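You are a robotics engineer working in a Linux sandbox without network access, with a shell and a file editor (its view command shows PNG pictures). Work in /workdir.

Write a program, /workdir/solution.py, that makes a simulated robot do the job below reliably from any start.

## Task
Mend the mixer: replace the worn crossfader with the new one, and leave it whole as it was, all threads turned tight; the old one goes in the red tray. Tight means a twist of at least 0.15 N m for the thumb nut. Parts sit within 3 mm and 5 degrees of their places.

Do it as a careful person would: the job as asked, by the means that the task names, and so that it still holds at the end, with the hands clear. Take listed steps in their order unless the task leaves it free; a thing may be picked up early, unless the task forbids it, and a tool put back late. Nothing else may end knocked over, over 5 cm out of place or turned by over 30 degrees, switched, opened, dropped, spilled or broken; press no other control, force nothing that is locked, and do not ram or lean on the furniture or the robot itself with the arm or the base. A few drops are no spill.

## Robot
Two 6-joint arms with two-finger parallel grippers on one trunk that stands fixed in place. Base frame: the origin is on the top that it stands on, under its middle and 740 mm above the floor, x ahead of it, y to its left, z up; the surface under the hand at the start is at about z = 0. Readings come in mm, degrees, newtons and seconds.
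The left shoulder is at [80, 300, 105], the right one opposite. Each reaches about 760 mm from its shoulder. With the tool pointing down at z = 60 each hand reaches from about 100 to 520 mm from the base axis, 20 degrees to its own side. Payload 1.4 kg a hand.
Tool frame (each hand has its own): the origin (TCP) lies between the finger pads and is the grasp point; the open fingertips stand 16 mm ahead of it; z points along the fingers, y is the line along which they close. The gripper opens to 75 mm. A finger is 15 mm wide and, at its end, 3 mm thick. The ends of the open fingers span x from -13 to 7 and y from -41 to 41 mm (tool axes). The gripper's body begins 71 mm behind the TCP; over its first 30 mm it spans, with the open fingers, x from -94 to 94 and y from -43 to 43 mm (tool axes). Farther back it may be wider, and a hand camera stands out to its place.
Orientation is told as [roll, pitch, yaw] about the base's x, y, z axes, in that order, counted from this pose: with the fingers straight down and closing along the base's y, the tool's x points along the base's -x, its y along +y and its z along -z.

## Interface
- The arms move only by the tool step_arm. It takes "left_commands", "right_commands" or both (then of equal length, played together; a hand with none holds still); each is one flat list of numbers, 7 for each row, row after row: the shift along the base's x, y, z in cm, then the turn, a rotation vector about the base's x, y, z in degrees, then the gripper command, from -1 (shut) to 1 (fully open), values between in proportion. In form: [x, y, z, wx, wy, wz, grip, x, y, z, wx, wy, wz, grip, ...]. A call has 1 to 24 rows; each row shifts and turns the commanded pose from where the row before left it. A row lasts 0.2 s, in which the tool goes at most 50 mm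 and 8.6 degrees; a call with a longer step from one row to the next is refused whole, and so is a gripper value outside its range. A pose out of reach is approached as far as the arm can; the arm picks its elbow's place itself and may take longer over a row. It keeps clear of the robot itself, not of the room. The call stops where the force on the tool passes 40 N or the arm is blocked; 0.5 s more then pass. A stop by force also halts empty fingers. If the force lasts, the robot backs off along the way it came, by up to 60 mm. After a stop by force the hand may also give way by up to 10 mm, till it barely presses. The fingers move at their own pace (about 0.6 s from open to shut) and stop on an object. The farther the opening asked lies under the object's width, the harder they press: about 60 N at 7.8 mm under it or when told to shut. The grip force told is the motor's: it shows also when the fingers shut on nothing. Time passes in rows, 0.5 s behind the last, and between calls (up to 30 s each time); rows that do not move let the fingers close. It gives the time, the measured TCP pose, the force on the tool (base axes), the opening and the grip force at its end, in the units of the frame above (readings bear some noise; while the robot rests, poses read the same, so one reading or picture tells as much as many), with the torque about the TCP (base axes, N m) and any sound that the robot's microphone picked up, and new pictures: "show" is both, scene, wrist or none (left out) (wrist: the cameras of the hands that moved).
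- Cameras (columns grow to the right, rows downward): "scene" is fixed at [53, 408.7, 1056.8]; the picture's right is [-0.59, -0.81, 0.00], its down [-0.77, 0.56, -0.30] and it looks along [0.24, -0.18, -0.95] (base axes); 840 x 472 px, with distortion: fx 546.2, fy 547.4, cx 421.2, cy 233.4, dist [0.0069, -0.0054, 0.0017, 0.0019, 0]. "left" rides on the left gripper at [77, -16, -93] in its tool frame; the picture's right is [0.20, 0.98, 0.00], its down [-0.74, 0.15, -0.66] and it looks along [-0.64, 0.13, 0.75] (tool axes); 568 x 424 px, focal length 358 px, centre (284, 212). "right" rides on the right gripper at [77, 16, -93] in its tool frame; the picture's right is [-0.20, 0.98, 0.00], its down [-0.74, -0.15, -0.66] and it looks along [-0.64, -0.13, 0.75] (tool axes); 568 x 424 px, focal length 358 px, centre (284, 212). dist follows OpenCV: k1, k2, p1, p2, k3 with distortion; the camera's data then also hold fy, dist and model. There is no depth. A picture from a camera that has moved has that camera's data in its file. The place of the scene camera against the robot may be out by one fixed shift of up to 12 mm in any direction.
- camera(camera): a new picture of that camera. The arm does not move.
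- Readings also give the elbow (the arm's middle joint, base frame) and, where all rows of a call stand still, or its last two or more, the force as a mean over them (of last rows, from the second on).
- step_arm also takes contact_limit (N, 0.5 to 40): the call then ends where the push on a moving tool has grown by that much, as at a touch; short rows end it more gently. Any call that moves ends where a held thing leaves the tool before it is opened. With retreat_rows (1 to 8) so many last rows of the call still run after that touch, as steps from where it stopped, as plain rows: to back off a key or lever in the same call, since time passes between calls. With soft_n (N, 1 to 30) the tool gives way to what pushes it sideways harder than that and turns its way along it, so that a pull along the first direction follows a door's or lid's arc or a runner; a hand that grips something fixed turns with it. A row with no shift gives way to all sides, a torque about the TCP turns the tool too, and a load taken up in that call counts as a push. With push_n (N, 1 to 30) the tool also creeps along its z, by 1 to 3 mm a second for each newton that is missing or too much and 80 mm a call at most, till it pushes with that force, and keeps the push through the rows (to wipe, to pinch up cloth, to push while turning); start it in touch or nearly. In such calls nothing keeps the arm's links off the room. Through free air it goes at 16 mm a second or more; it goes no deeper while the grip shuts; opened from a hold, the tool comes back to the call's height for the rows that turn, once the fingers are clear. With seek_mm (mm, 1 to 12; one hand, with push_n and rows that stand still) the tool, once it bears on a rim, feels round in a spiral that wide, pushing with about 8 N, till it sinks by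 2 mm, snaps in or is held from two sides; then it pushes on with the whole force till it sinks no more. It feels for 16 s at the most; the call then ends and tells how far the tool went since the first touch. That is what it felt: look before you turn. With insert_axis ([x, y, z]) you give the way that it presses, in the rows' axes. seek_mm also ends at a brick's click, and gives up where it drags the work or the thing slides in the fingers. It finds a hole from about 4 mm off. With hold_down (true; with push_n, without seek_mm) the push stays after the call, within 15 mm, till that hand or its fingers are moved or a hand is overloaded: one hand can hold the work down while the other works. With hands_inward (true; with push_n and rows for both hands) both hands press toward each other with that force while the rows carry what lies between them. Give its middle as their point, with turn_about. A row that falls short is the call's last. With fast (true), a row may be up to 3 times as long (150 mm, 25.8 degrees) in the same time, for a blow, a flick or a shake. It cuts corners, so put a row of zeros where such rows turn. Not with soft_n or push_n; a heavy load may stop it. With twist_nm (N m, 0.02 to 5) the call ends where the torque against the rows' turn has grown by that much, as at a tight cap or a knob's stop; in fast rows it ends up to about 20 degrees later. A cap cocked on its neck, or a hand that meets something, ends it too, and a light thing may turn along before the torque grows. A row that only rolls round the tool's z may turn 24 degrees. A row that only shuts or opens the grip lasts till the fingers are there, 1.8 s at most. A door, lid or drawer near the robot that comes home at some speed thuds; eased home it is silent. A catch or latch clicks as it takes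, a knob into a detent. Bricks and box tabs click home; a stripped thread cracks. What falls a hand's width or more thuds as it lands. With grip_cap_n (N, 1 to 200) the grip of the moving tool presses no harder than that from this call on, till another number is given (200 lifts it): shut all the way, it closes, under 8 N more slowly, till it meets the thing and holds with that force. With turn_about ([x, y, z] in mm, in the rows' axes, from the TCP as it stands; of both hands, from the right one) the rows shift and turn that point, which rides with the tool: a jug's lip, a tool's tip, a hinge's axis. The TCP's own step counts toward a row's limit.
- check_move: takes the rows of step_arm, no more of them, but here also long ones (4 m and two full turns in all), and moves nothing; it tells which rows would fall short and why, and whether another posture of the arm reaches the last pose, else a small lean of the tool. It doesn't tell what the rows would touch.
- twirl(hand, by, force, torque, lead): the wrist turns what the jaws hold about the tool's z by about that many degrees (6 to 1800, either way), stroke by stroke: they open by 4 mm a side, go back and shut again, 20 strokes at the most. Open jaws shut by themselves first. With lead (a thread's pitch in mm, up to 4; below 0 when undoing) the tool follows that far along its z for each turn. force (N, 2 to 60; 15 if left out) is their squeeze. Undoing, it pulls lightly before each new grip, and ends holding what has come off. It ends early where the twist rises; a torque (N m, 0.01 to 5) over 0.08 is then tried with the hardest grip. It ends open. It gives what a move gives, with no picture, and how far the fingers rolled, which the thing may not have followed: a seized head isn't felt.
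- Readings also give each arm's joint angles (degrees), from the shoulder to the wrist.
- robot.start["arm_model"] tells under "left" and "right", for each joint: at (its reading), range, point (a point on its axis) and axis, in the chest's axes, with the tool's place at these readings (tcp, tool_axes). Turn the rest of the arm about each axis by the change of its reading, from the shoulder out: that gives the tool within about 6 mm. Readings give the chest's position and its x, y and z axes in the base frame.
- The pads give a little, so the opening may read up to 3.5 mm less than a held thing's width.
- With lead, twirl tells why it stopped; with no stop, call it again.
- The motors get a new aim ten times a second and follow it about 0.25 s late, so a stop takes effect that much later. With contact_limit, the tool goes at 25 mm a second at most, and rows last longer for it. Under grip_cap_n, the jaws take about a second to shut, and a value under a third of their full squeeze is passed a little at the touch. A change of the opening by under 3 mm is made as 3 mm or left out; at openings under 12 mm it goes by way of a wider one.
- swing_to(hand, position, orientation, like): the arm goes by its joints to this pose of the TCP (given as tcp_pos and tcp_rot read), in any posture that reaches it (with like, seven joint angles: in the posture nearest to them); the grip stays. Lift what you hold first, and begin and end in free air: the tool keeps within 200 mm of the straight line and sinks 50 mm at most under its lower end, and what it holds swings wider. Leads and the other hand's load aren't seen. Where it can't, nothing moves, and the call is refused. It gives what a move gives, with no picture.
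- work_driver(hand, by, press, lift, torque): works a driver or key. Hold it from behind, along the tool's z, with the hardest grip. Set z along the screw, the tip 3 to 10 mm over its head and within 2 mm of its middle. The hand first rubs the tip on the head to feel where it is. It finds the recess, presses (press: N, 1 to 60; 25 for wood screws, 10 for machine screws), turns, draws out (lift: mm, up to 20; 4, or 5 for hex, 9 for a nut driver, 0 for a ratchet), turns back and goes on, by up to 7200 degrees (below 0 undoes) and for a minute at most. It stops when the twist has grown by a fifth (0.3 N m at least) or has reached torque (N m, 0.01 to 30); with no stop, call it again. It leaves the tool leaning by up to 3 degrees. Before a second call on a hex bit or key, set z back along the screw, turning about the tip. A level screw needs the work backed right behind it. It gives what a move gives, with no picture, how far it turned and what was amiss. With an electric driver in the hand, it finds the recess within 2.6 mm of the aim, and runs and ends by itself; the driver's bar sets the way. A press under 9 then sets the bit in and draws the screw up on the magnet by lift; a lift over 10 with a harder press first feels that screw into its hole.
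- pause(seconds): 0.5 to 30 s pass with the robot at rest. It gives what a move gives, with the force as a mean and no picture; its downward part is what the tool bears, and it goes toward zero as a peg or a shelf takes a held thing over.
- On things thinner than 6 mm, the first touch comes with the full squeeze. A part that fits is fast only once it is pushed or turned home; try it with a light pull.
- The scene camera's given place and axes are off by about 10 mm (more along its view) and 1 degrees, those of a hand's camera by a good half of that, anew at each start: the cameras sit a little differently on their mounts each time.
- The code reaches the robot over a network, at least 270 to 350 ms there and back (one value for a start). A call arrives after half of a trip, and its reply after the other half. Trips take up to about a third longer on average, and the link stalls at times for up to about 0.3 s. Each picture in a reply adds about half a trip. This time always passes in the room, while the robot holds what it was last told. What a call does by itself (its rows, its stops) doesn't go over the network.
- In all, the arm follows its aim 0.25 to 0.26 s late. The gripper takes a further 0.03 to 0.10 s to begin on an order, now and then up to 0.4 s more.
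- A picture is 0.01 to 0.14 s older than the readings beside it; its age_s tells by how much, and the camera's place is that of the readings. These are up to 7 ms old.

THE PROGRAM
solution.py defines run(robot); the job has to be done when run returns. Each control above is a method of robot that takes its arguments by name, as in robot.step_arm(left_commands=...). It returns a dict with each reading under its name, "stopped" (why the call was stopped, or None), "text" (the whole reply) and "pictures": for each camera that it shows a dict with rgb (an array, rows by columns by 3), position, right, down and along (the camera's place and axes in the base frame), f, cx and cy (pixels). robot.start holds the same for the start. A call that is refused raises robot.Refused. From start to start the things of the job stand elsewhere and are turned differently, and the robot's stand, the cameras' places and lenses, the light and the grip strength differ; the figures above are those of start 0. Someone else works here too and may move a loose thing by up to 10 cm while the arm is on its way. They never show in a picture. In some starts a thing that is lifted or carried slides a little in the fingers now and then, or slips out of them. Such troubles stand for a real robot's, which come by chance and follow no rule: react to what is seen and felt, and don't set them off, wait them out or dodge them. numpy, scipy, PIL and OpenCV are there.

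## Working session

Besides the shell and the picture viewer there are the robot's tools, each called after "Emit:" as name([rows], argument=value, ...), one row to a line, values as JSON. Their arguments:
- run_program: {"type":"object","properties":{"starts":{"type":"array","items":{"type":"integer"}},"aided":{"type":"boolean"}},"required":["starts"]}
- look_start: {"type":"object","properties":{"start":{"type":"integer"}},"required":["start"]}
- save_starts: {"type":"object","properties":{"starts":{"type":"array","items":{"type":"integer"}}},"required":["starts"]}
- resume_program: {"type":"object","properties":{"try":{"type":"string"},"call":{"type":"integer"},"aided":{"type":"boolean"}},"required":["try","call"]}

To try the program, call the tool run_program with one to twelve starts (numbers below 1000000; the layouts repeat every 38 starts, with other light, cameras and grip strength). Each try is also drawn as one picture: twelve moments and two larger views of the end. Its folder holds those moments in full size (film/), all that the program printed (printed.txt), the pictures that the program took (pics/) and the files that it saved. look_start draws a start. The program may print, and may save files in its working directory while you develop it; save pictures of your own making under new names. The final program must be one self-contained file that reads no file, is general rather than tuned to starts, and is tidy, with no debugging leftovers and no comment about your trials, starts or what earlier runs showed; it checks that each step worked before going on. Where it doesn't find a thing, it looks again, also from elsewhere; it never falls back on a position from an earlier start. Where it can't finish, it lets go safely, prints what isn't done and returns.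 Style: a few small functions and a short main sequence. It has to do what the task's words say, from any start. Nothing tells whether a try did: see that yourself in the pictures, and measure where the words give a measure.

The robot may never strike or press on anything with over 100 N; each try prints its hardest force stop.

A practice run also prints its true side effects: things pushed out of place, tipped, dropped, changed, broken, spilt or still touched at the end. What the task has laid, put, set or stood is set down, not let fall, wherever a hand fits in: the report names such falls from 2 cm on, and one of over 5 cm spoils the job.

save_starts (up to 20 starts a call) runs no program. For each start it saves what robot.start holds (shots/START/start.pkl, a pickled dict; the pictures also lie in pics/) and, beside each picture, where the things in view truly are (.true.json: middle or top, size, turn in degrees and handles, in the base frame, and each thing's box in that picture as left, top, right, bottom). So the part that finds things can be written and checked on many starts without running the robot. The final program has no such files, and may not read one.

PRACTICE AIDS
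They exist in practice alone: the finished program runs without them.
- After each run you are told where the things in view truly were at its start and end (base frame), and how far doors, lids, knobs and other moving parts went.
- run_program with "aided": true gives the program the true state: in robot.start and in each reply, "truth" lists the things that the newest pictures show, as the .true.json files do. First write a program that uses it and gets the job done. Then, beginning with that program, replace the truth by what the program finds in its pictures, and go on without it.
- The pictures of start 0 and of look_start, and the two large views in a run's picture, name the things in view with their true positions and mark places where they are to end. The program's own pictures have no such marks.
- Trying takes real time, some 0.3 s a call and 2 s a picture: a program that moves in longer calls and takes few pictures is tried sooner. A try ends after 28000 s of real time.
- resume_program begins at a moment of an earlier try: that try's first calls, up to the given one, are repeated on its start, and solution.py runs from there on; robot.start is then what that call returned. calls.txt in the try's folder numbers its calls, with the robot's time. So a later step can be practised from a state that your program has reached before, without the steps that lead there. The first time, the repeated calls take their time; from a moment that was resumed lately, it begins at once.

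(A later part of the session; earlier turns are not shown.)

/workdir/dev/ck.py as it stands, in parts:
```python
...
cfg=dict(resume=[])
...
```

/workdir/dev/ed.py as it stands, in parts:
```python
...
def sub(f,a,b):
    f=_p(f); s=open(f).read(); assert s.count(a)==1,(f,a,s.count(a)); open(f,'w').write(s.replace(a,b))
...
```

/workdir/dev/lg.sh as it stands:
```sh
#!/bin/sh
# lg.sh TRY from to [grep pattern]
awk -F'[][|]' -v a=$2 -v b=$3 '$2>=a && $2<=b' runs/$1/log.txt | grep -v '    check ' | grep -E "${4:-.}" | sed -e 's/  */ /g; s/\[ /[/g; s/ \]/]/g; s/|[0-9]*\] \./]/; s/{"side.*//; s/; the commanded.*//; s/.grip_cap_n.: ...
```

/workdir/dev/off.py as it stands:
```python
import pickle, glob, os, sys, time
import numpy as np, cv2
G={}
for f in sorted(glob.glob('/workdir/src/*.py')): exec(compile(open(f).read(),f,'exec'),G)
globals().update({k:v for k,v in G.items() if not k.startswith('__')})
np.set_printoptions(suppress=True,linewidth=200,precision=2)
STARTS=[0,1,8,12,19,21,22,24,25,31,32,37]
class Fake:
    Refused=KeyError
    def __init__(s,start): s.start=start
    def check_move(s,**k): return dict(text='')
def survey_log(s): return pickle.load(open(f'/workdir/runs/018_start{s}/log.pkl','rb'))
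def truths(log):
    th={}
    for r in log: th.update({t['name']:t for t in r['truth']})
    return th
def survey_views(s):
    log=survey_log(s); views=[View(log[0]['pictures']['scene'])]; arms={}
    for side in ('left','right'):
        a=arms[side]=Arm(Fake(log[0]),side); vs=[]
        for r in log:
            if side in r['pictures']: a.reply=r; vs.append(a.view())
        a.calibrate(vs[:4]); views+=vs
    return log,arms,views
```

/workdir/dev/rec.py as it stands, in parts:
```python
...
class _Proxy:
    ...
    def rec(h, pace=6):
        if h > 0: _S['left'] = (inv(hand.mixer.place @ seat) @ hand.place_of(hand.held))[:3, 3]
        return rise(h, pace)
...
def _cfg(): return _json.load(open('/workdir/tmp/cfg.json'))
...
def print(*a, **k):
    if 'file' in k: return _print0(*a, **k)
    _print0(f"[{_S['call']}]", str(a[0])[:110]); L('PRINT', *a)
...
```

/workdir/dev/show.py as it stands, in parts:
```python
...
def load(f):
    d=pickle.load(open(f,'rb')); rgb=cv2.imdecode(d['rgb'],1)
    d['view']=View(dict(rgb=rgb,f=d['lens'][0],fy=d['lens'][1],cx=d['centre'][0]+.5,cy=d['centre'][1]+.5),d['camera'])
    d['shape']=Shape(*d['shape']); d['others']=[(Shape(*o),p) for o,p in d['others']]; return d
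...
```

```bash
cd /workdir; cat src/70_job.py src/80_main.py; cat dev/rec.py dev/drop.py
```

```text
# ---------------------------------------------------------------- the steps of the job

THREAD, PITCH = 6.2, 1


def way_to_stand(hand, helper, fader, eager):
    """The hand and the site for the next move that gets the crossfader to stand in the working hand's reach."""
    standing = hand.before(fader, hand.spots(fader, pose(z=1.4, roll=-8)), hand.seats(fader))
    lying = hand.before(fader, hand.spots(fader, LYING), standing)
    ways = (hand, standing), (hand, lying), (helper, standing), (helper, lying), (helper, helper.spots(fader, LYING))
    best, enough = (-np.inf, hand, standing), -np.inf if eager else 15
    for rank, (worker, site) in enumerate(ways):
        choice = best[0] <= enough - 3 * rank and worker.choose(fader, site)
        if choice:
            best = max(best, (min(worker.ease(fader, choice[0]), 15) - 3 * rank, worker, site), key=lambda way: way[0])
    return best[1:]


def stand_up(hand, fader, helper):
    """Stands the crossfader up by its lever, after moving it to where the hand has room for that."""
    for move in range(6):
        if fader.place[2, 2] > 0.9 and hand.choose(fader, hand.seats(fader)):
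            return helper.rest()
        worker, site = way_to_stand(hand, helper, fader, eager=move > 0)
        (helper if worker is hand else hand).rest()
        worker.pick_up(fader, site)
        worker.set_down(site)
    raise Trouble(f"the {fader.name} does not stand")


def pull_off(hand, part, site=None):
    """Pulls a cap or the crossfader out of its seat and sets it down."""
    site = site or hand.spots(part)
    if part in hand.mixer.parts:
        grip = hand.approach(part, site)
        hand.close_in(part, grip.pose)
        hand.shut(part, grip)
        start = hand.arm.tool[2, 3]
        if not (hand.push(8, 88, lambda lag: hand.arm.tool[2, 3] > start + 12) and hand.grips_it()):
            raise Trouble(f"the {part.name} does not come off")
        hand.hold(part)
        hand.set_down(site)


def stroke(start, end, lead=0):
    """The steps of the screw motion from one pose to another, with a rise along the thread added."""
    share = expm(logm(end @ inv(start)).real / 18)
    path = [pose(z=lead * k / 18) @ np.linalg.matrix_power(share, k) @ start for k in range(19)]
    return steps_along(path)


def stroke_ends(hand, nut, grip):
    """Finds the aims for the clockwise and the other end of a stroke, and leaves the hand at the first."""
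    far = pose(yaw=-grip.stroke) @ grip.pose
    hand.close_in(nut, grip.pose)
    near, hand.as_taken = hand.arm.aim, inv(grip.pose)
    if not any(hand.hover(nut, far, 30) for _ in range(3)):
        raise Trouble("the mixer is never where it was")
    hand.close_in(nut, far, 15)
    return hand.arm.aim, near


def unscrew(hand, nut):
    arm, site = hand.arm, hand.spots(nut)
    if nut in hand.mixer.parts:
        grip = hand.approach(nut, site)
        start, end = stroke_ends(hand, nut, grip)
        for count in range(1, 14 * 360 // grip.stroke):
            arm.opening, lead = 0, min(PITCH * grip.stroke / 360, THREAD - nut.raised)
            arm.run([STILL] + stroke(start, end, lead), grip_cap_n=200)
            nut.raised += lead
            if not hand.grips_it():
                raise Trouble(f"the fingers lost the {nut.name}")
            if nut.raised > THREAD - 0.01 and count % 2:
                if arm.rise(14) > 8:
                    break
                arm.rise(-14)
            arm.opening = grip.width + PLAY
            arm.run([STILL] + stroke(end, start))
        else:
            raise Trouble(f"the {nut.name} does not come off")
        hand.hold(nut)
        hand.set_down(site)


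def lift_off(hand, plate):
    site = hand.spots(plate)
    if plate in hand.mixer.parts:
        hand.pick_up(plate, site)
        hand.set_down(site)


def align(hand, seat, heights):
    """Holds a part right over a seat."""
    part = hand.held
    for height in heights:
        hand.arm.follow([hand.mixer.place @ seat @ pose(z=height) @ inv(hand.in_hand)], look=True, settle=True, pace=12)
        hand.track(part, least=0.45 if part is hand.mixer.plate else 0.2)
        hand.inspect()
        miss = apply(inv(hand.mixer.place @ seat) @ hand.place_of(part), part.points) - part.points - (0, 0, part.entry)
        if np.abs(miss[:, :2]).max() < 0.6 and np.abs(miss[:, 2]).max() < 2:
            return


def sinks(hand, seat, depth):
    """Lets the held part down, circling where it would first catch; tells whether it went in."""
    arm, part = hand.arm, hand.held
    spiral = [pose(yaw=45 * k) @ pose(3.5 * np.sin(np.pi * k / 20)) @ pose(yaw=-45 * k) for k in range(21)]
    arm.rise(-8, pace=2)
    arm.run(steps_along(spiral))
    arm.rise(4 - depth - part.sag, pace=3)
    left = apply(inv(hand.mixer.place @ seat) @ hand.place_of(part), part.points)[:, 2] - part.points[:, 2]
    if left.mean() < part.entry - depth + 5 and np.ptp(left) < 10:
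        return True
    arm.rise(4 + depth + part.sag)
    return False


def lower_into_seat(hand, part, depth):
    """Takes a part and lets it down onto its seat, trying a little aside where it catches."""
    site = hand.seats(part)
    hand.pick_up(part, site)
    seat = hand.carry(site)
    align(hand, seat, [part.entry + 15])
    ahead = heading(inv(hand.mixer.place @ seat) @ hand.arm.tool)
    for aside, turn in [(0, 0)] + [(2.2, turn) for turn in (0, 180, 60, 240, 120, 300)]:
        align(hand, seat @ pose(*apply(pose(yaw=ahead + turn), (aside, 0, 0))), [part.entry] * 4)
        if sinks(hand, seat, depth):
            return
    raise Trouble(f"the {part.name} does not go onto its seat")


def press_on(hand, part):
    """Presses a part home, after a new grip has let it settle straight on its seat."""
    arm = hand.arm
    arm.sounds = ""
    lower_into_seat(hand, part, part.entry - 1)
    for most in (45, 80):
        arm.relax(3)
        arm.set_opening(hand.grip.width + 8)
        arm.set_opening(0)
        if hand.push(-5, most, lambda lag: "snap" in arm.sounds):
            arm.relax()
            return hand.let_go(seated=True)
    raise Trouble(f"the {part.name} does not click home")


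def put_in(hand, fader, helper):
    stand_up(hand, fader, helper)
    press_on(hand, fader)


def lay_on(hand, plate):
    """The plate hides its seat, so the empty hand measures the seat first, from where it will hold the plate."""
    grip = hand.plan(plate, hand.seats(plate))[0]
    hand.arm.opening, grip.cost = grip.width + PLAY, grip.cost - 6
    if not any(hand.hover(hand.mixer, plate.seat @ grip.pose) for _ in range(3)):
        raise Trouble("the mixer is never where it was")
    for _ in range(2):
        hand.arm.follow([hand.mixer.place @ plate.seat @ pose(z=plate.entry) @ grip.pose], look=True, settle=True, pace=12)
        hand.track(hand.mixer, NEAR)
    lower_into_seat(hand, plate, plate.entry)
    hand.let_go(seated=True)


def tighten(hand, idle):
    """Turns the gripped nut on in small steps; tells whether the twist rose well over 0.15 N m."""
    arm, credit = hand.arm, 0
    centre = (arm.tool @ inv(hand.grip.pose))[:3, 3]
    for _ in range(12):
        step = step_between(arm.tool, pose(*centre, yaw=-3) @ pose(*-centre) @ arm.tool)
        arm.run([step, STILL, STILL])
        credit += max(arm.read("torque")[2] - idle - 0.15, 0)
        if credit > 0.25:
            arm.run([-step])
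            return True
    return False


def run_down(hand, nut, grip, idle):
    """Turns a nut on with a light grip till it meets resistance; idle gathers the twists read before that."""
    arm, (end, start) = hand.arm, stroke_ends(hand, nut, grip)
    while nut.raised > -3:
        arm.run([STILL] + stroke(end, start))
        arm.opening, lead, before = 0, np.clip(nut.raised, 0, PITCH * grip.stroke / 360), arm.tool
        ran = arm.play([STILL] + stroke(start, end, -lead) + [STILL] * 2, grip_cap_n=25, twist_nm=0.2)
        nut.raised += PITCH * heading(arm.tool @ inv(before)) / 360
        if arm.read("finger_gap") < grip.width - 6:
            hand.hold(nut)
            raise Trouble(f"the {nut.name} is not on its stud")
        if not ran or arm.read("torque")[2] > np.median(idle) + 0.15:
            return True
        idle.append(arm.read("torque")[2])
        arm.opening = grip.width + PLAY
    return False


def screw_on(hand, nut):
    """Sets a nut on its stud and turns it tight; one that binds early or never does is taken off again."""
    if nut not in hand.mixer.parts:
        lower_into_seat(hand, nut, nut.entry - THREAD)
        nut.raised = THREAD
        hand.let_go(seated=True)
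    idle = [0.05]
    for _ in range(4):
        grip = hand.approach(nut, hand.seats(nut))
        if not run_down(hand, nut, grip, idle):
            break
        hand.shut(nut, grip)
        tight = tighten(hand, np.median(idle))
        hand.let_go()
        if tight and nut.raised < 2:
            nut.raised = 0
            return
        if tight:
            break
    nut.raised = np.clip(nut.raised, 0, THREAD)
    unscrew(hand, nut)
    raise Trouble(f"the {nut.name} does not get tight")


# ---------------------------------------------------------------- the job

def discover(robot, arms, views, thing):
    """Finds a thing in the views so far, or else in more of them."""
    for swings in ((), (60, 20, 0), (100, -20, 0)):
        if swings:
            views += [view for arm in arms for view in arm.scan(swings)] + [scene_view(robot)]
        thing.place = find(views, thing)
        if thing.place is not None:
            return thing
    raise Trouble(f"the {thing.name} is not to be seen")


def scene_view(robot):
    return View(robot.camera(camera="scene")["pictures"]["scene"])


def survey(robot):
    """Looks round with all cameras; gives the hand that is to work, the tray and the new crossfader."""
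    arms, views = [Arm(robot, "left"), Arm(robot, "right")], [View(robot.start["pictures"]["scene"])]
    for arm in arms:
        own = [arm.view(), *arm.scan((0, 80, 40))]
        arm.calibrate(own)
        views += own
    views.append(scene_view(robot))
    mixer = discover(robot, arms, views, Mixer())
    plate = apply(mixer.place, (0, -90, 0))
    arm, idle = sorted(arms, key=lambda arm: arm.bearing(plate)[1])
    views += idle.scan([0]) + arm.scan((120, 155, -114, -76, -38))
    views.append(scene_view(robot))
    tray = discover(robot, arms, views, red_tray())
    fader = discover(robot, arms, views, crossfader("new crossfader", BLUE, BLUE))
    things = [mixer, tray, fader]
    hand, helper = (Hand(a, Bench(views, things, robot_parts(a, b)), mixer) for a, b in ((arm, idle), (idle, arm)))
    swing, radius = arm.bearing(plate)
    hand.travel(arm.lookout(swing, np.clip(radius - 90, 120, 290)))
    hand.locate(mixer)
    return hand, helper, tray, fader


def scrap(hand, fader, tray):
    """Pulls the worn crossfader out and sets it down along the middle of the tray."""
    places = np.array([pose(x, 0, 4, yaw=yaw) for x in (-15, 0, 15) for yaw in range(0, 360, 15)])
    site = Site(places, 10 * np.abs(places[:, 0, 0]) - 0.3 * np.abs(places[:, 0, 3]), tray)
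    if fader in hand.mixer.parts:
        pull_off(hand, fader, site)
    elif tray.distance(apply(fader.place, (0, 0, 8))) > 0:
        hand.pick_up(fader, site)
        hand.set_down(site)
    if tray.distance(apply(fader.place, (0, 0, 8))) > 0:
        raise Trouble(f"the {fader.name} is not in the tray")


def steps_of_job(helper, tray, new_fader):
    mixer = helper.mixer
    return [(stand_up, new_fader, helper),
            *((pull_off, part) for part in mixer.caps),
            *((unscrew, part) for part in mixer.nuts),
            (lift_off, mixer.plate),
            (scrap, mixer.fader, tray),
            (put_in, new_fader, helper),
            (lay_on, mixer.plate),
            *((screw_on, part) for part in mixer.nuts),
            *((press_on, part) for part in mixer.caps)]


def describe(step, part, *_):
    return f"{step.__name__.replace('_', ' ')} the {part.name}"


def works(action, *arguments):
    """Runs an action, and tells what went wrong if it did not work."""
    try:
        action(*arguments)
    except Trouble as trouble:
        print(f"Trouble: {trouble}.")
        return False
    return True


def attempt(hands, step, *arguments):
    """Tries a step a few times, with the hands freed after each try that fails."""
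    for _ in range(4):
        if works(step, hands[0], *arguments):
            return True
        for hand in hands:
            if not any(works(hand.recover) for _ in range(3)):
                return False
    return False


def run(robot):
    try:
        *hands, tray, new_fader = survey(robot)
    except Trouble as trouble:
        return print(f"Nothing is done: {trouble}.")
    steps = steps_of_job(hands[1], tray, new_fader)
    while steps and attempt(hands, *steps[0]):
        steps.pop(0)
    for hand in hands:
        works(hand.rest)
    print(f"Not done: {', '.join(describe(*step) for step in steps)}." if steps else "The mixer is mended.")


# ---- practice recorder (not part of the final program)
import pickle as _pickle, json as _json, os as _os, time as _time, traceback as _tb
np.set_printoptions(suppress=True, linewidth=200, precision=1)
_LOG = open('log.txt', 'w'); _S = dict(call=0, pic=0, truth={}, views=[], t=0)
def L(*a):
    print(f"[{_S['call']}|{_S['t']:.0f}]", *a, file=_LOG); _LOG.flush()
class _Proxy:
    def __init__(s, r): s._r = r; s.start = r.start; s.Refused = r.Refused
    def __getattr__(s, n):
        f = getattr(s._r, n)
        def g(**k):
            _S['call'] += 1
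            if _S['t'] > _S.get('cap', 1e9): raise RuntimeError('practice time cap')
            try: r = f(**k)
            except s._r.Refused as e: L('REFUSED', n, e); raise
            _S['t'] = r.get('time', _S['t'])
            for t in r.get('truth') or []: _S['truth'][t['name']] = t
            _S['now'] = r.get('truth') or _S.get('now')
            if n == 'step_arm':
                side = 'left' if 'left_commands' in k else 'right'; rows = np.reshape(k[side + '_commands'], (-1, 7))
                o = {a: b for a, b in k.items() if 'commands' not in a and a != 'show'}
                L('   .', side[0], len(rows), 'd', rows[:, :3].sum(0) * 10, rows[:, 3:6].sum(0), '->', np.array(r[side + '_tcp_pos']), np.array(r[side + '_tcp_rot']),
                  'gap', r[side + '_finger_gap'], 'F', np.array(r[side + '_ft_force']), 'Tz', r[side + '_torque'][2], o or '', 'PIC' if r['pictures'] else '', ('HEARD ' + str(r['heard'])) if r.get('heard') else '', ('STOP ' + str(r['stopped'])) if r['stopped'] else '', [(a, b) for a, b in r.items() if 'reach' in a] or '')
                if 'seek_mm' in k: L('   text', [l for l in r['text'].split('\n') if not l.startswith(('left_', 'right_', 'chest', 'time'))])
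            if n == 'check_move' and 'every' not in r['text']: L('   check', r['text'][:150])
            return r
        return g
def _wrap(cls, name, fmt):
    f = getattr(cls, name)
    def g(s, *a, **k):
        r = f(s, *a, **k)
        try: L(name, fmt(s, r, *a, **k))
        except Exception as e: L(name, 'logfail', repr(e))
        return r
    setattr(cls, name, g)
_fit0 = fit
def fit(view, shape, guess, spread, others=(), search=0, faint=30):
    r = _fit0(view, shape, guess, spread, others, search, faint); _S['fit'] = (view, shape, guess, r, others, spread, search); return r
def _snap(tag):
    view, shape, guess, (place, q), others, spread, search = _S['fit']
    _os.makedirs('fits', exist_ok=True)
    _pickle.dump(dict(rgb=cv2.imencode('.png', view.rgb.astype(np.uint8))[1], lens=view.lens, centre=view.centre, camera=view.camera, shape=(shape.faces, shape.lines), guess=guess, place=place, q=q, spread=spread, search=search,
                      others=[((o.faces, o.lines), p) for o, p in others], truth=_S.get('now')), open(f"fits/{_S['call']:04d}_{tag}.pkl", 'wb'))
    return f"q={q:.2f} moved {step_between(guess, place)}"
_measure0 = measure
def measure(view, thing, guess, doubt, others, search, centre=UPRIGHT):
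    r = _S['score'] = _measure0(view, thing, guess, doubt, others, search, centre)
    _S['fit'] = (view, thing.shape.at(inv(centre)), guess @ centre, (r[0] @ centre, r[1]), view.hand + others, doubt, search); return r
_wrap(Hand, 'track', lambda s, r, thing, *a, **k: f"{thing.name} {r} {_snap('track')} miss {step_between(s.arm.tool, s.place_of(thing))[:3]}")
_wrap(Hand, 'inspect', lambda s, r: f"{s.held.name} {_snap('inspect')}")
_wrap(Hand, 'feel_level', lambda s, r, thing, g: f"{thing.name} level {thing.level:.1f}")
_wrap(Hand, 'locate', lambda s, r, thing, *a, **k: f"{thing.name} at {thing.place[:3, 3]} up {thing.place[2, :3]} hd {heading(thing.place):.0f} truth {[(t['centre'], t['yaw']) for t in _S.get('now') or [] if 'centre' in t and norm(np.array(t['centre'][:2]) - thing.place[:2, 3]) < 40]}")
_wrap(Hand, 'plan', lambda s, r, thing, site: f"{thing.name} w{r[0].width} lean{r[0].lean} to {(site.frame @ r[1])[:3, 3]} roll {s.arm.posture(s.place_of(thing) @ r[0].pose)[5]:.0f}->{s.arm.posture(site.frame @ r[1] @ r[0].pose)[5]:.0f}")
_sinks0 = sinks
def sinks(hand, seat, depth):
    _S['left'] = None; rise = hand.arm.rise
    def rec(h, pace=6):
        if h > 0: _S['left'] = (inv(hand.mixer.place @ seat) @ hand.place_of(hand.held))[:3, 3]
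        return rise(h, pace)
    hand.arm.rise = rec
    try: r = _sinks0(hand, seat, depth)
    finally: del hand.arm.rise
    L('SINKS', hand.held.name, r, (inv(hand.mixer.place @ seat) @ hand.place_of(hand.held))[:3, 3] if r else _S['left'], 'entry-depth', hand.held.entry - depth); return r
_find0 = find
def find(views, thing, others=()):
    r = _find0(views, thing, others); _os.makedirs('finds', exist_ok=True); sh = lambda l: [((o.faces, o.lines), p) for o, p in l]
    _pickle.dump(dict(views=[dict(rgb=cv2.imencode('.png', v.rgb.astype(np.uint8))[1], lens=v.lens, centre=v.centre, camera=v.camera, hand=sh(v.hand)) for v in views], name=thing.name, parts=[p.name for p in getattr(thing, 'parts', [])],
        others=sh(others), old=thing.place, result=r, truth=list(_S['truth'].values())), open(f"finds/{_S['call']:04d}_{thing.name.replace(' ', '-')}.pkl", 'wb'))
    L('find', thing.name, len(views), None if r is None else (r[:3, 3], round(heading(r))))
    return r
def _parts(mixer, tray, fader): return [mixer, tray, fader, mixer.fader, mixer.plate, *mixer.nuts, *mixer.caps]
def _dump(hand, helper, tray, fader, k):
    al = _parts(hand.mixer, tray, fader)
    _pickle.dump(dict(step=k, call=_S['call'], side=hand.arm.side, hands=[dict(mount=h.arm.mount, opening=h.arm.opening, mat=h.bench.mat.astype(np.float16), open=h.bench.open.astype(np.float16)) for h in (hand, helper)],
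                      places=[t.place for t in al], raised=[t.raised for t in al], loose=[al.index(t) for t in hand.bench.things], parts=[al.index(t) for t in hand.mixer.parts]), open(f'ck{k:02d}.pkl', 'wb'))
def _load(robot, c):
    d = _pickle.load(open(f"/workdir/runs/{c['try']}/ck{c['step']:02d}.pkl", 'rb')); _S['call'] = d['call']
    now = robot.start; robot.start = _pickle.load(open('/workdir/shots/0/start.pkl', 'rb'))
    arms = [Arm(robot, s) for s in (d['side'], 'left' if d['side'] == 'right' else 'right')]
    mixer, tray, fader = Mixer(), red_tray(), crossfader("new crossfader", BLUE, BLUE); al = _parts(mixer, tray, fader)
    for t, p, r in zip(al, d['places'], d['raised']): t.place, t.raised = p, r
    things = [al[i] for i in d['loose']]; mixer.parts = [al[i] for i in d['parts']]; hands = []
    for a, b, h in zip(arms, arms[::-1], d['hands']):
        a.reply, a.mount, a.opening = now, h['mount'], h['opening']; a.aim = a.tool
        bench = Bench.__new__(Bench); bench.things, bench.fixtures = things, robot_parts(a, b); xx, yy = np.meshgrid(*[np.arange(360) * 5] * 2); bench.cells = np.dstack([xx - 600, yy - 900, 0 * xx]); bench.mat, bench.open = h['mat'].astype(np.float32), h['open'].astype(np.float32)
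        hands.append(Hand(a, bench, mixer))
    return hands[0], hands[1], tray, fader
_survey0, _steps0, _attempt0, _run0 = survey, steps_of_job, attempt, run
def _cfg(): return _json.load(open('/workdir/tmp/cfg.json'))
def survey(robot):
    _S['first'] = 0; _S['last'] = _cfg().get('last', 99); _S['cap'] = robot.start['time'] + _cfg().get('cap', 3000)
    if robot.start['time'] > 0:
        c = min(_cfg()['resume'], key=lambda c: norm(np.array(c['tcp']) - robot.start[c['side'] + '_tcp_pos']))
        _S['first'] = c['step']; r = _load(robot, c)
    else: r = _survey0(robot)
    _S['state'] = r; L('SURVEY', r[0].arm.side, [(t.name, t.place[:2, 3], round(heading(t.place))) for t in r[0].bench.things])
    return r
def steps_of_job(*a):
    _S['k'] = _S['first']; return _steps0(*a)[_S['first']:_S['last'] + 1]
def attempt(hands, *st):
    k = _S['k']; _S['k'] += 1; _dump(*_S['state'], k); arm = _S['state'][0].arm
    L('STEP', k, st[0].__name__, st[1].name, _json.dumps(dict(side=arm.side, tcp=list(arm.read('tcp_pos'))))); return _attempt0(hands, *st)
_print0 = print
def print(*a, **k):
    if 'file' in k: return _print0(*a, **k)
    _print0(f"[{_S['call']}]", str(a[0])[:110]); L('PRINT', *a)
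def run(robot):
    try: _run0(_Proxy(robot))
    except Exception:
        L('CRASH', _tb.format_exc()); _print0(_tb.format_exc()[-700:])
    L('END cpu', round(_time.process_time()))

def attempt(hands, step, *a):
    h = hands[0]; arm = h.arm; m = h.mixer
    for part, tilt, (x, y) in zip(m.nuts + m.caps, _cfg()['tilts'], _cfg()['spots']):
        if tilt is None: continue
        h.pick_up(part, h.spots(part))
        sw, r = arm.bearing((x, y, 0)); h.travel(arm.lookout(sw, 220))
        goal = arm.base @ pose(yaw=sw) @ pose(r, 0, 125 if tilt < 100 else 190, pitch=-tilt) @ DOWN
        mid = arm.base @ pose(yaw=sw) @ pose(r, 0, 190, pitch=-tilt / 2) @ DOWN
        arm.follow(arm.swept(arm.tool, mid) + arm.swept(mid, goal))
        arm.set_opening(60); arm.play([STILL] * 3)
        part.place = pose(x, y); h.bench.things.append(part); h.held = None
        arm.follow(arm.swept(arm.tool, mid) + arm.swept(mid, arm.lookout(sw, max(r - 60, 120))), look=True, settle=True)
        seen = [t for t in _S['now'] if ('nut' in t['name'] or 'cap' in t['name']) and all(norm(np.array(t['centre'][:2]) - o.place[:2, 3]) > 30 for o in h.bench.things if o is not part)]
        _print0(part.name, tilt, [(t['name'], t['centre'], t['yaw']) for t in seen])
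        if seen:
            part.place = pose(*seen[0]['centre'][:2]); sw, r = arm.bearing(part.place[:3, 3]); arm.opening = 42
            for z in (82, 45):
                arm.follow(arm.swept(arm.tool, arm.base @ pose(yaw=sw) @ pose(r, 0, z) @ DOWN), look=True, settle=True)
                find([arm.view()], part, h.surroundings(part))
            arm.follow([h.above(arm.tool, 70)])
    _dump(*_S['state'], 10); L('STEP', 10, 'dropped', '', _json.dumps(dict(side=arm.side, tcp=list(arm.read('tcp_pos')))))
    raise KeyError
```

```bash
cd /workdir; cat dev/refind.py dev/ck.py dev/ed.py dev/sum.py dev/show.py; ls runs | tr '\n' ' '; du -sh runs; df -h . | tail -1
```

```text
import sys; sys.path.insert(0,'/workdir/dev')
from off import *
def load_find(f):
    d=pickle.load(open(f,'rb')); sh=lambda l:[(Shape(*o),p) for o,p in l]
    d['views']=[View(dict(rgb=cv2.imdecode(v['rgb'],1),f=v['lens'][0],fy=v['lens'][1],cx=v['centre'][0]+.5,cy=v['centre'][1]+.5),v['camera'],sh(v['hand'])) for v in d['views']]
    m=Mixer(); al={t.name:t for t in [m,red_tray(),crossfader('new crossfader',BLUE,BLUE),*m.parts]}
    if d['name']=='mixer': m.parts=[al[n] for n in d['parts']]
    d['thing']=al[d['name']]; d['thing'].place=d['old']; d['others']=sh(d['others']); return d
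_m0=G['measure']
def explain(d,top=16):
    out=[]
    def m(view,thing,guess,doubt,others,search,*a):
        p,s=_m0(view,thing,guess,doubt,others,search,*a)
        out.append(f"{chr(10)+'  v'+str(d['views'].index(view))+' '+str(guess[:3,3].round())+' %.0f'%heading(guess) if search>10 else ''} -> {p[:3,3].round()} {heading(p):.0f} up{p[2,2]:.0f} s{s:.2f}"); return p,s
    G['measure']=m; r=find(d['views'],d['thing'],d['others']); G['measure']=_m0
    print(''.join(out[:top])); return r
if __name__=='__main__':
    ims=[]
    for a in sys.argv[1:]:
        t,c=a.split(':')
        for f in glob.glob(f'/workdir/runs/{t}/finds/{int(c):04d}*'):
            d=load_find(f); print(f,'old',None if d['old'] is None else (d['old'][:3,3],round(heading(d['old'])))); r=explain(d)
            v=d['views'][-1]; im=np.clip(255*(v.rgb/255)**.7,0,255).astype(np.uint8)
            if r is not None:
                for u in v.pixels(apply(r,Edges(v,d['thing'].shape,r,v.hand+d['others'],30).points)): cv2.circle(im,tuple(u.round().astype(int).tolist()),1,(255,255,0),-1)
            ims.append(cv2.resize(np.hstack([im,np.array(TINTS)[v.tints.argmax(0)].astype(np.uint8)]),(852,318),interpolation=cv2.INTER_AREA))
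    cv2.imwrite('/workdir/tmp/o.png',np.vstack(ims)[...,::-1])
"""ck.py [last=N] TRY:STEP ... : sets up resumes; prints call numbers"""
import sys,json,re
cfg=dict(resume=[])
for a in sys.argv[1:]:
    if '=' in a: cfg[a.split('=')[0]]=int(a.split('=')[1]); continue
    t,k=a.split(':')
    l=next(l for l in open(f'/workdir/runs/{t}/log.txt') if f'] STEP {k} ' in l)
    cfg['resume'].append({'try':t,'step':int(k),**json.loads(l[l.index('{'):])}); print(t,'call',l[1:l.index('|')],l[:l.index('{')])
json.dump(cfg,open('/workdir/tmp/cfg.json','w'))
def _p(f): return '/workdir/'+(f if '/' in f else f'src/{f}.py')
def sub(f,a,b):
    f=_p(f); s=open(f).read(); assert s.count(a)==1,(f,a,s.count(a)); open(f,'w').write(s.replace(a,b))
def between(f,a,b,new):
    f=_p(f); s=open(f).read(); i=s.index(a); j=s.index(b,i) if b else len(s); open(f,'w').write(s[:i]+new+s[j:])
"""sum.py TRY... : per step time, sink tries, snap force, troubles"""
import sys,re,glob
for t in [p.split('/')[-1] for a in sys.argv[1:] for p in sorted(glob.glob('/workdir/runs/'+a))]:
    out=[]; cur=None
    for l in open(f'/workdir/runs/{t}/log.txt'):
        m=re.match(r'\[(\d+)\|(\d+)\]',l)
        if not m: continue
        if '] STEP' in l: cur=[l.split()[2]+'@'+m[1],int(m[2]),0,'']; out.append(cur)
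        if not cur: continue
        if re.search(r'\. [lr] 20 d \[ ?-?0\. +-?0\. +-?0\. ?\] \[',l) and 'gap' in l and 'cap' not in l: cur[2]+=1
        f=re.search(r' F \[ *(\S+) +(\S+) +([-\d.]+) ?\]',l)
        if 'HEARD' in l: cur[3]+=' '+l.split('HEARD')[1].split()[0][:5]+'%.0f'%float(f[3])
        if 'STOP' in l and 'twist' not in l.split('STOP')[1][:90] and 'torque' not in l.split('STOP')[1][:90]: cur[3]+=' STOP'
        if 'PRINT Trouble' in l: cur[3]+=f' T{m[1]}'
        if 'CRASH' in l: cur[3]+=' CRASH'
    print(t[4:],' | '.join(f"{c[0]}{' x%d'%c[2] if c[2] else ''}{c[3]}" for c in out),m[2])
"""show.py TRY scale cols calls... : overlays of recorded fits -> tmp/o.png"""
import sys; sys.path.insert(0,'/workdir/dev')
from off import *
def load(f):
    d=pickle.load(open(f,'rb')); rgb=cv2.imdecode(d['rgb'],1)
    d['view']=View(dict(rgb=rgb,f=d['lens'][0],fy=d['lens'][1],cx=d['centre'][0]+.5,cy=d['centre'][1]+.5),d['camera'])
    d['shape']=Shape(*d['shape']); d['others']=[(Shape(*o),p) for o,p in d['others']]; return d
def draw(d,sc,places=None):
    v=d['view']; im=cv2.resize(np.clip(255*(v.rgb/255)**.75,0,255).astype(np.uint8),None,fx=sc,fy=sc,interpolation=cv2.INTER_CUBIC if sc>1 else cv2.INTER_AREA)
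    for p,c in places or ((d['guess'],(0,120,255)),(d['place'],(255,255,0))):
        e=Edges(v,d['shape'],p,d['others'],30)
        for u in v.pixels(apply(p,e.points)): cv2.circle(im,tuple(((u+.5)*sc-.5).round().astype(int).tolist()),0 if sc<1.5 else 1,c,-1)
    return im
if __name__=='__main__':
    t,sc,cols=sys.argv[1],float(sys.argv[2]),int(sys.argv[3]); ims=[]
    for c in sys.argv[4:]:
        tt,c=c.split(':') if ':' in c else (t,c)
        n,_,tag=c.partition('_')
        for f in sorted(glob.glob(f'/workdir/runs/{tt}/fits/{int(n):04d}_{tag}*.pkl')):
            d=load(f); im=draw(d,sc); cv2.putText(im,f"{os.path.basename(f)[:-4]} q{d['q']:.2f}",(4,14),0,.5,(255,0,255),1); ims.append(im)
    ims+=[ims[0]*0]*(-len(ims)%cols)
    cv2.imwrite('/workdir/tmp/o.png',np.vstack([np.hstack(ims[i:i+cols]) for i in range(0,len(ims),cols)])[...,::-1])
002_start1 004_start0 005_start2 006_start13 006_start2 006_start6 007_start2 008_start2 009_start2 010_start2 011_start2 012_start2 013_start2 014_start2 015_start2 016_start2 017_start2 018_start0 018_start1 018_start12 018_start19 018_start21 018_start22 018_start24 018_start25 018_start31 018_start32 018_start37 018_start8 019_start0 019_start1 019_start12 019_start2 019_start24 019_start37 020_start24 021_start0 021_start1 021_start12 021_start24 021_start31 021_start37 022_start12 023_start0 024_start0 025_start0 026_start0 027_start0 027_start1 027_start12 027_start24 027_start31 027_start37 028_start0 028_start1 028_start12 028_start24 028_start31 028_start37 029_start1 029_start12 029_start24 029_start31 029_start37 029_start8 030_start19 030_start21 030_start22 030_start25 030_start31 030_start32 030_start8 031_start21 032_start25 033_start10 033_start11 033_start14 033_start15 033_start16 033_start21 033_start25 033_start3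 033_start4 033_start5 033_start7 033_start9 6.3G	runs
/dev/vda        252G  7.9G   74G  10% /
```

```bash
cd /workdir; cp -r src tmp/src_ctx8; cat > build.sh <<'E'
cd /workdir; cat src/*.py > solution.py
[ -n "$1" ] && printf '\n\n_CFG = %s\n' "$(python3 -c "import json;print(repr(json.load(open('tmp/cfg.json'))))")" >> solution.py
for t in "$@"; do cat dev/$t.py >> solution.py; done
E
python3 - <<'E'
import sys; sys.path.insert(0,'dev')
from ed import *
sub('dev/rec.py',"def _cfg(): return _json.load(open('/workdir/tmp/cfg.json'))","def _cfg(): return _CFG")
E
python3 dev/ck.py 033_start5:6 033_start16:6
python3 - <<'E'
import json
c=json.load(open('/workdir/tmp/cfg.json')); c['tilts']=[90,150,90,140,60]; c['spots']=[(260,500),(340,560),(240,600),(400,500),(170,560)]
json.dump(c,open('/workdir/tmp/cfg.json','w'))
E
sh build.sh rec drop; cat dev/off.py
```

```text
033_start5 call 273 [273|918] STEP 6 lift_off face plate 
033_start16 call 255 [255|836] STEP 6 lift_off face plate 
import pickle, glob, os, sys, time
import numpy as np, cv2
G={}
for f in sorted(glob.glob('/workdir/src/*.py')): exec(compile(open(f).read(),f,'exec'),G)
globals().update({k:v for k,v in G.items() if not k.startswith('__')})
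np.set_printoptions(suppress=True,linewidth=200,precision=2)
STARTS=[0,1,8,12,19,21,22,24,25,31,32,37]
class Fake:
    Refused=KeyError
    def __init__(s,start): s.start=start
    def check_move(s,**k): return dict(text='')
def survey_log(s): return pickle.load(open(f'/workdir/runs/018_start{s}/log.pkl','rb'))
def truths(log):
    th={}
    for r in log: th.update({t['name']:t for t in r['truth']})
    return th
def survey_views(s):
    log=survey_log(s); views=[View(log[0]['pictures']['scene'])]; arms={}
    for side in ('left','right'):
        a=arms[side]=Arm(Fake(log[0]),side); vs=[]
        for r in log:
            if side in r['pictures']: a.reply=r; vs.append(a.view())
        a.calibrate(vs[:4]); views+=vs
    return log,arms,views
```

Emit:
resume_program(try="033_start5", call=273, aided=true)

```text
start 5: the program ran to its end; ended at 1100 s after 58 calls; force stops 1, the hardest at 45 N; side effects: scratch nut1 is still touched; picture: runs/034_start5/film.png
truly, at the start (base frame, mm): scratch mixer middle [310.0, 202.0, 38.0], turned -144.0 degrees; face plate middle [265.0, 263.0, 69.0], turned -144.0 degrees; new crossfader middle [150.0, 78.0, 10.0], turned -45.0 degrees; thumb nut middle [306.0, 351.0, 69.0], turned -144.0 degrees; black fader cap middle [316.0, 254.0, 72.0], turned -144.0 degrees; thumb nut middle [169.0, 251.0, 69.0], turned -144.0 degrees; black fader cap middle [258.0, 212.0, 72.0], turned -144.0 degrees; red fader cap middle [246.0, 289.0, 72.0], turned -144.0 degrees; worn crossfader middle [246.0, 289.0, 54.0], turned -144.0 degrees; scrap tray top [549.0, 308.0, 4.0], turned -140.0 degrees; cable tie tub middle [460.0, -346.0, 56.0], turned -135.0 degrees; jack packet middle [368.0, -424.0, 20.0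], turned -128.0 degrees; red tray middle [549.0, 308.0, 13.0], turned -140.0 degrees; contact cleaner tin middle [283.0, -509.0, 70.0], turned -135.0 degrees; leaflet middle [835.0, 298.0, 133.0], turned -125.0 degrees
truly, at the end (base frame, mm): scratch mixer middle [310.0, 202.0, 38.0], turned -144.0 degrees; face plate middle [265.0, 263.0, 69.0], turned -144.0 degrees; new crossfader middle [170.0, -34.0, 19.0], turned 0.0 degrees; thumb nut middle [399.0, 621.0, 8.0], turned -9.0 degrees; black fader cap middle [262.0, 431.0, 9.0], turned -60.0 degrees; thumb nut middle [446.0, 649.0, 127.0], turned -60.0 degrees; black fader cap middle [265.0, -68.0, 9.0], turned -77.0 degrees; red fader cap middle [343.0, -31.0, 9.0], turned -60.0 degrees; worn crossfader middle [246.0, 288.0, 54.0], turned -144.0 degrees; scrap tray top [549.0, 308.0, 4.0], turned -140.0 degrees; contact cleaner tin middle [283.0, -509.0, 70.0], turned -135.0 degrees; jack packet middle [368.0, -424.0, 20.0], turned -128.0 degrees; cable tie tub middle [460.0, -346.0, 56.0], turned -135.0 degrees; red tray middle [549.0, 308.0, 13.0], turned -140.0 degrees
left nut 90 [('thumb nut', [399.0, 621.0, 8.0], -9.0)]
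~^^^^^^^^^^^^^^^
  File "solution.py", line 1562, in run
    while steps and attempt(hands, *steps[0]):
                    ~~~~~~~^^^^^^^^^^^^^^^^^^
  File "solution.py", line 1692, in attempt
    arm.follow(arm.swept(arm.tool, mid) + arm.swept(mid, goal))
    ~~~~~~~~~~^^^^^^^^^^^^^^^^^^^^^^^^^^^^^^^^^^^^^^^^^^^^^^^^^
  File "solution.py", line 558, in follow
    self.run(steps + [STILL] * look, look)
    ~~~~~~~~^^^^^^^^^^^^^^^^^^^^^^^^^^^^^^
  File "solution.py", line 536, in run
    raise Trouble(self.hitch)
<run_path>.Trouble: stopped in row 22 (left hand): the force on the tool passed its limit at 45 N (the readings are from after the stop); the commanded pose is now the measured one
```

```bash
cd /workdir; ls runs | tail -3; ls runs/034_start5 runs/034_start5/finds; W=190 sh dev/lg.sh 034_start5 320 340 | tail -14
```

```text
033_start7
033_start9
034_start5
runs/034_start5:
calls.txt
film
film.png
finds
fits
log.txt
pics
printed.txt
solution.py

runs/034_start5/finds:
0278_left-nut.pkl
0283_left-nut.pkl
0305_left-nut.pkl
0306_left-nut.pkl
0313_right-nut.pkl
[321|1064] feel_level right nut level 6.5
[322] l 11 d [5.7 -3.8 8.4] [-1.2 -1.2 0.1] -> [420.3 -2.1 38.6] [0.4 10.2 -134.6] gap 41.5 F [-0.4 0.9 -0.5] Tz 0.02 PIC 
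[322|1067] track right nut True q=0.55 moved [-0.7 1. -0. -0. -0. 0.] miss [1.2 5.8 -32.1]
[323] l 11 d [-0.8 3.8 -10.3] [0.2 0.5 0.] -> [418.8 1.7 28.] [-0.1 9.9 -134.9] gap 41.5 F [-0.6 1. -0.8] Tz -0.01 PIC 
[323|1071] track right nut True q=0.45 moved [-0.9 0.1 0. -0. 0. -0.] miss [1.8 2.1 -21.4]
[324] l 1 d [0. 0. 0.] [0. 0. 0.] -> [418.9 1.5 28.3] [0. 10. -134.7] gap 22.8 F [1.1 -0.1 0.4] Tz -0.02 {cap200} 
[325] l 5 d [0. 0.1 45.] [0. 0. 0.] -> [417.3 2.5 69.4] [-0.4 10. -134.8] gap 22.8 F [-2.8 5.2 -1.3] Tz -0.03 
[327] l 24 d [-30.6 338.8 112.] [-19.7 -2.8 91.7] -> [390. 339.8 183.5] [6.9 -1. -41.6] gap 22.8 F [1.7 0.2 1.] Tz -0.02 
[328] l 24 d [-166.5 112.1 -31.9] [-8. -0. 83.4] -> [222.6 453.7 152.9] [-1.2 -0.9 42.5] gap 22.8 F [1. 0.1 0.4] Tz 0.03 
[329] l 6 d [-1. -0.8 0.4] [0. 0.9 0.4] -> [221.2 452.6 152.8] [-0.6 -0.5 42.9] gap 22.8 F [-1.1 0.3 -0.4] Tz -0.03 PIC 
[330] l 24 d [158.9 142.2 49.2] [58.5 -63.3 0.1] -> [379.1 593.8 202.] [-8.5 -86.5 50.9] gap 22.8 F [0.2 0.3 1.] Tz 0.01 
[331] l 24 d [21.1 19.3 -261.1] [-5.4 6. 0.] -> [426.9 641.7 134.8] [-175.3 -74.3 -142.2] gap 22.8 F [1.6 0.3 -3.1] Tz 0.04 STOP stopped in row 22 (left hand): the force on the tool passed i
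[331|1100] CRASH Traceback (most recent call last):
[331|1100] END cpu 41
```

View /workdir/runs/034_start5/film.png

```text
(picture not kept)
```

```bash
cd /workdir; python3 dev/refind.py 034_start5:305 034_start5:306 034_start5:313 | cut -c1-200
```

```text
/workdir/runs/034_start5/finds/0305_left-nut.pkl old (array([399., 621.,   0.]), 0)

  v0 [399. 621.   0.] 0 -> [397. 632.  -0.] 0 up1 s0.37 -> [397. 632.  -0.] 0 up1 s0.39
  v0 [375. 610.   0.] 48 -> [375. 606.  -0.] 48 up1 s0.03
  v0 [375. 610.   0.] 138 -> [375. 606.  -0.] 138 up1 s0.03
  v0 [387. 596.   0.] 36 -> [386. 595.  -0.] 36 up1 s0.04
  v0 [387. 595.   0.] 126 -> [387. 595.  -0.] 126 up1 s0.03
/workdir/runs/034_start5/finds/0306_left-nut.pkl old (array([399., 621.,   0.]), 0)

  v0 [399. 621.   0.] 0 -> [397. 630.  -0.] -0 up1 s0.42 -> [397. 630.  -0.] -1 up1 s0.42
  v0 [378. 610.   0.] 138 -> [384. 607.   0.] 138 up1 s0.05
  v0 [379. 610.   0.] 48 -> [384. 607.   0.] 48 up1 s0.05
  v0 [343. 679.   0.] 48 -> [342. 681.   0.] 48 up1 s0.19 -> [342. 681.   0.] 48 up1 s0.19
  v0 [343. 679.   0.] 138 -> [342. 681.   0.] 138 up1 s0.19 -> [342. 681.   0.] 138 up1 s0.19
/workdir/runs/034_start5/finds/0313_right-nut.pkl old (array([423.51,   1.93,   4.74]), 60)

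  v0 [424.   2.   5.] 60 -> [422.   2.   5.] 60 up1 s0.60 -> [422.   2.   5.] 60 up1 s0.61
  v0 [422.   2.   5.] 174 -> [422.   2.   5.] 174 up1 s0.59 -> [422.   2.   5.] 174 up1 s0.60
  v0 [421.   1.   5.] 84 -> [422.   2.   5.] 84 up1 s0.61 -> [422.   2.   5.] 84 up1 s0.60
  v0 [387. -47.   5.] 48 -> [387. -46.   5.] 48 up1 s0.21 -> [386. -46.   5.] 48 up1 s0.21
  v0 [387. -47.   5.] 138 -> [387. -46.   5.] 138 up1 s0.21 -> [386. -46.   5.] 138 up1 s0.21
```

View /workdir/tmp/o.png

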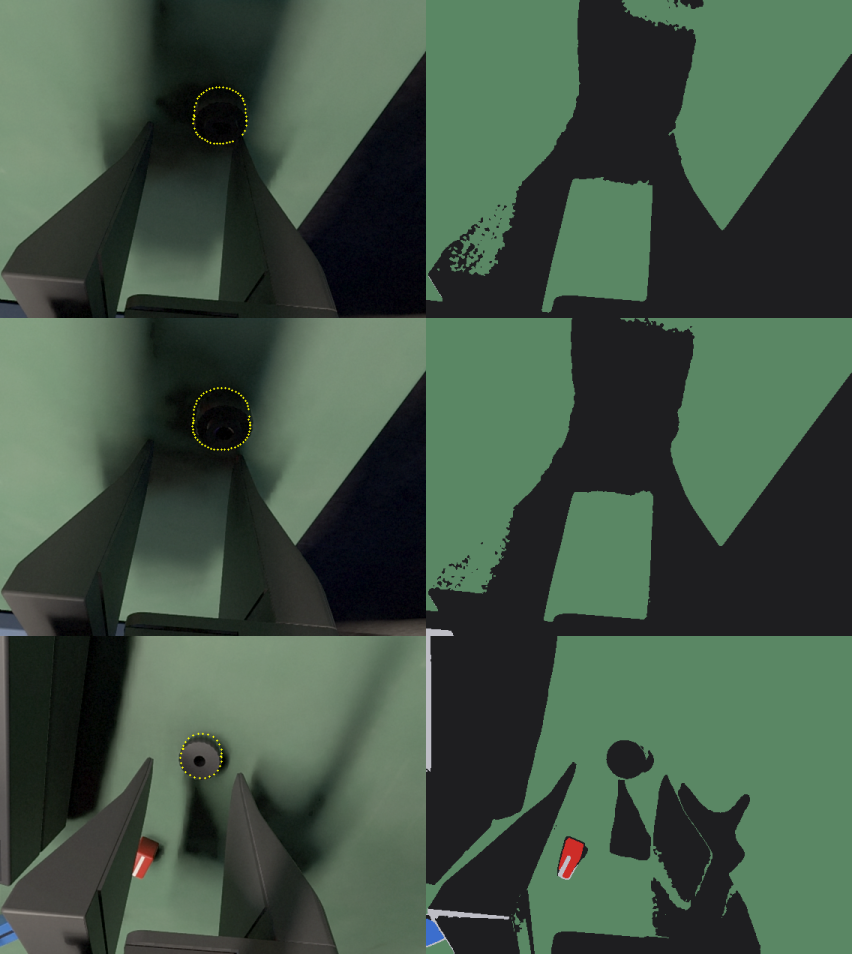

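```bash
cd /workdir; ls runs/033_start25/finds; python3 dev/refind.py 033_start25:19 033_start7:288 033_start10:322 030_start32:326 | cut -c1-170; grep -a "find\|SURVEY" runs/033_start25/log.txt | cut -c1-150
```

```text
0007_mixer.pkl
0016_new-crossfader.pkl
0016_red-tray.pkl
0019_mixer.pkl
0021_mixer.pkl
0023_mixer.pkl
0025_mixer.pkl
0027_mixer.pkl
0029_mixer.pkl
/workdir/runs/033_start25/finds/0019_mixer.pkl old (array([ 290.54, -255.42,   13.54]), 131)

  v0 [ 291. -255.   14.] 131 -> [ 284. -273.    1.] 134 up1 s0.14
  v0 [ 310. -233.   10.] 126 -> [ 313. -231.    7.] 128 up1 s0.15
  v0 [ 431. -145.   10.] -54 -> [ 423. -141.    4.] -47 up1 s0.16 -> [ 424. -138.    1.] -46 up1 s0.19
  v0 [ 292. -174.   10.] 78 -> [ 287. -163.    5.] 77 up1 s0.04
  v0 [ 439. -205.   10.] -102 -> [ 429. -204.   -6.] -103 up1 s0.08
  v0 [ 299. -139.   10.] 30 -> [ 302. -140.   11.] 29 up1 s0.05
  v0 [ 374. -269.   10.] -150 -> [ 374. -278.   11.] -151 up1 s0.07
/workdir/runs/033_start7/finds/0288_red-tray.pkl old (array([532.2 , 434.78,  -7.29]), 30)

  v0 [532. 435.  -7.] 30 -> [540. 425. -21.] 27 up1 s0.31 -> [538. 424. -21.] 27 up1 s0.31
/workdir/runs/033_start10/finds/0322_face-plate.pkl old (array([303.58, 256.57,   0.  ]), -143)

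  v0 [304. 257.   0.] -143 -> [310. 252.   4.] -138 up1 s0.03
/workdir/runs/030_start32/finds/0326_face-plate.pkl old (array([ 82.46, 152.61,   0.07]), -132)

  v0 [ 82. 153.   0.] -132 -> [ 99. 144.   4.] -132 up1 s0.04
  v0 [108.  49.  -0.] 126 -> [107.  43.  -3.] 129 up1 s0.20 -> [107.  43.  -4.] 129 up1 s0.20
  v0 [108.  49.  -0.] -54 -> [120.  56.   2.] -51 up1 s0.22 -> [113.  47.  -3.] -51 up1 s0.21
  v0 [116. 100.  -0.] 36 -> [115.  97.   2.] 40 up1 s0.27 -> [115.  98.   5.] 39 up1 s0.28
  v0 [116. 100.  -0.] -144 -> [102.  89.   5.] -141 up1 s0.32 -> [103.  89.   6.] -141 up1 s0.35
[7|22] find mixer 10 (array([ 290.5, -255.4,   13.5]), 131)
[16|66] find red tray 17 (array([ 451.2, -515.6,    5.5]), 120)
[16|66] find new crossfader 17 (array([ 149.3, -134.6,    2. ]), -20)
[19|92] find mixer 1 None
[21|100] find mixer 1 None
[23|107] find mixer 1 None
[25|116] find mixer 1 None
[27|122] find mixer 1 None
[29|131] find mixer 1 None
```

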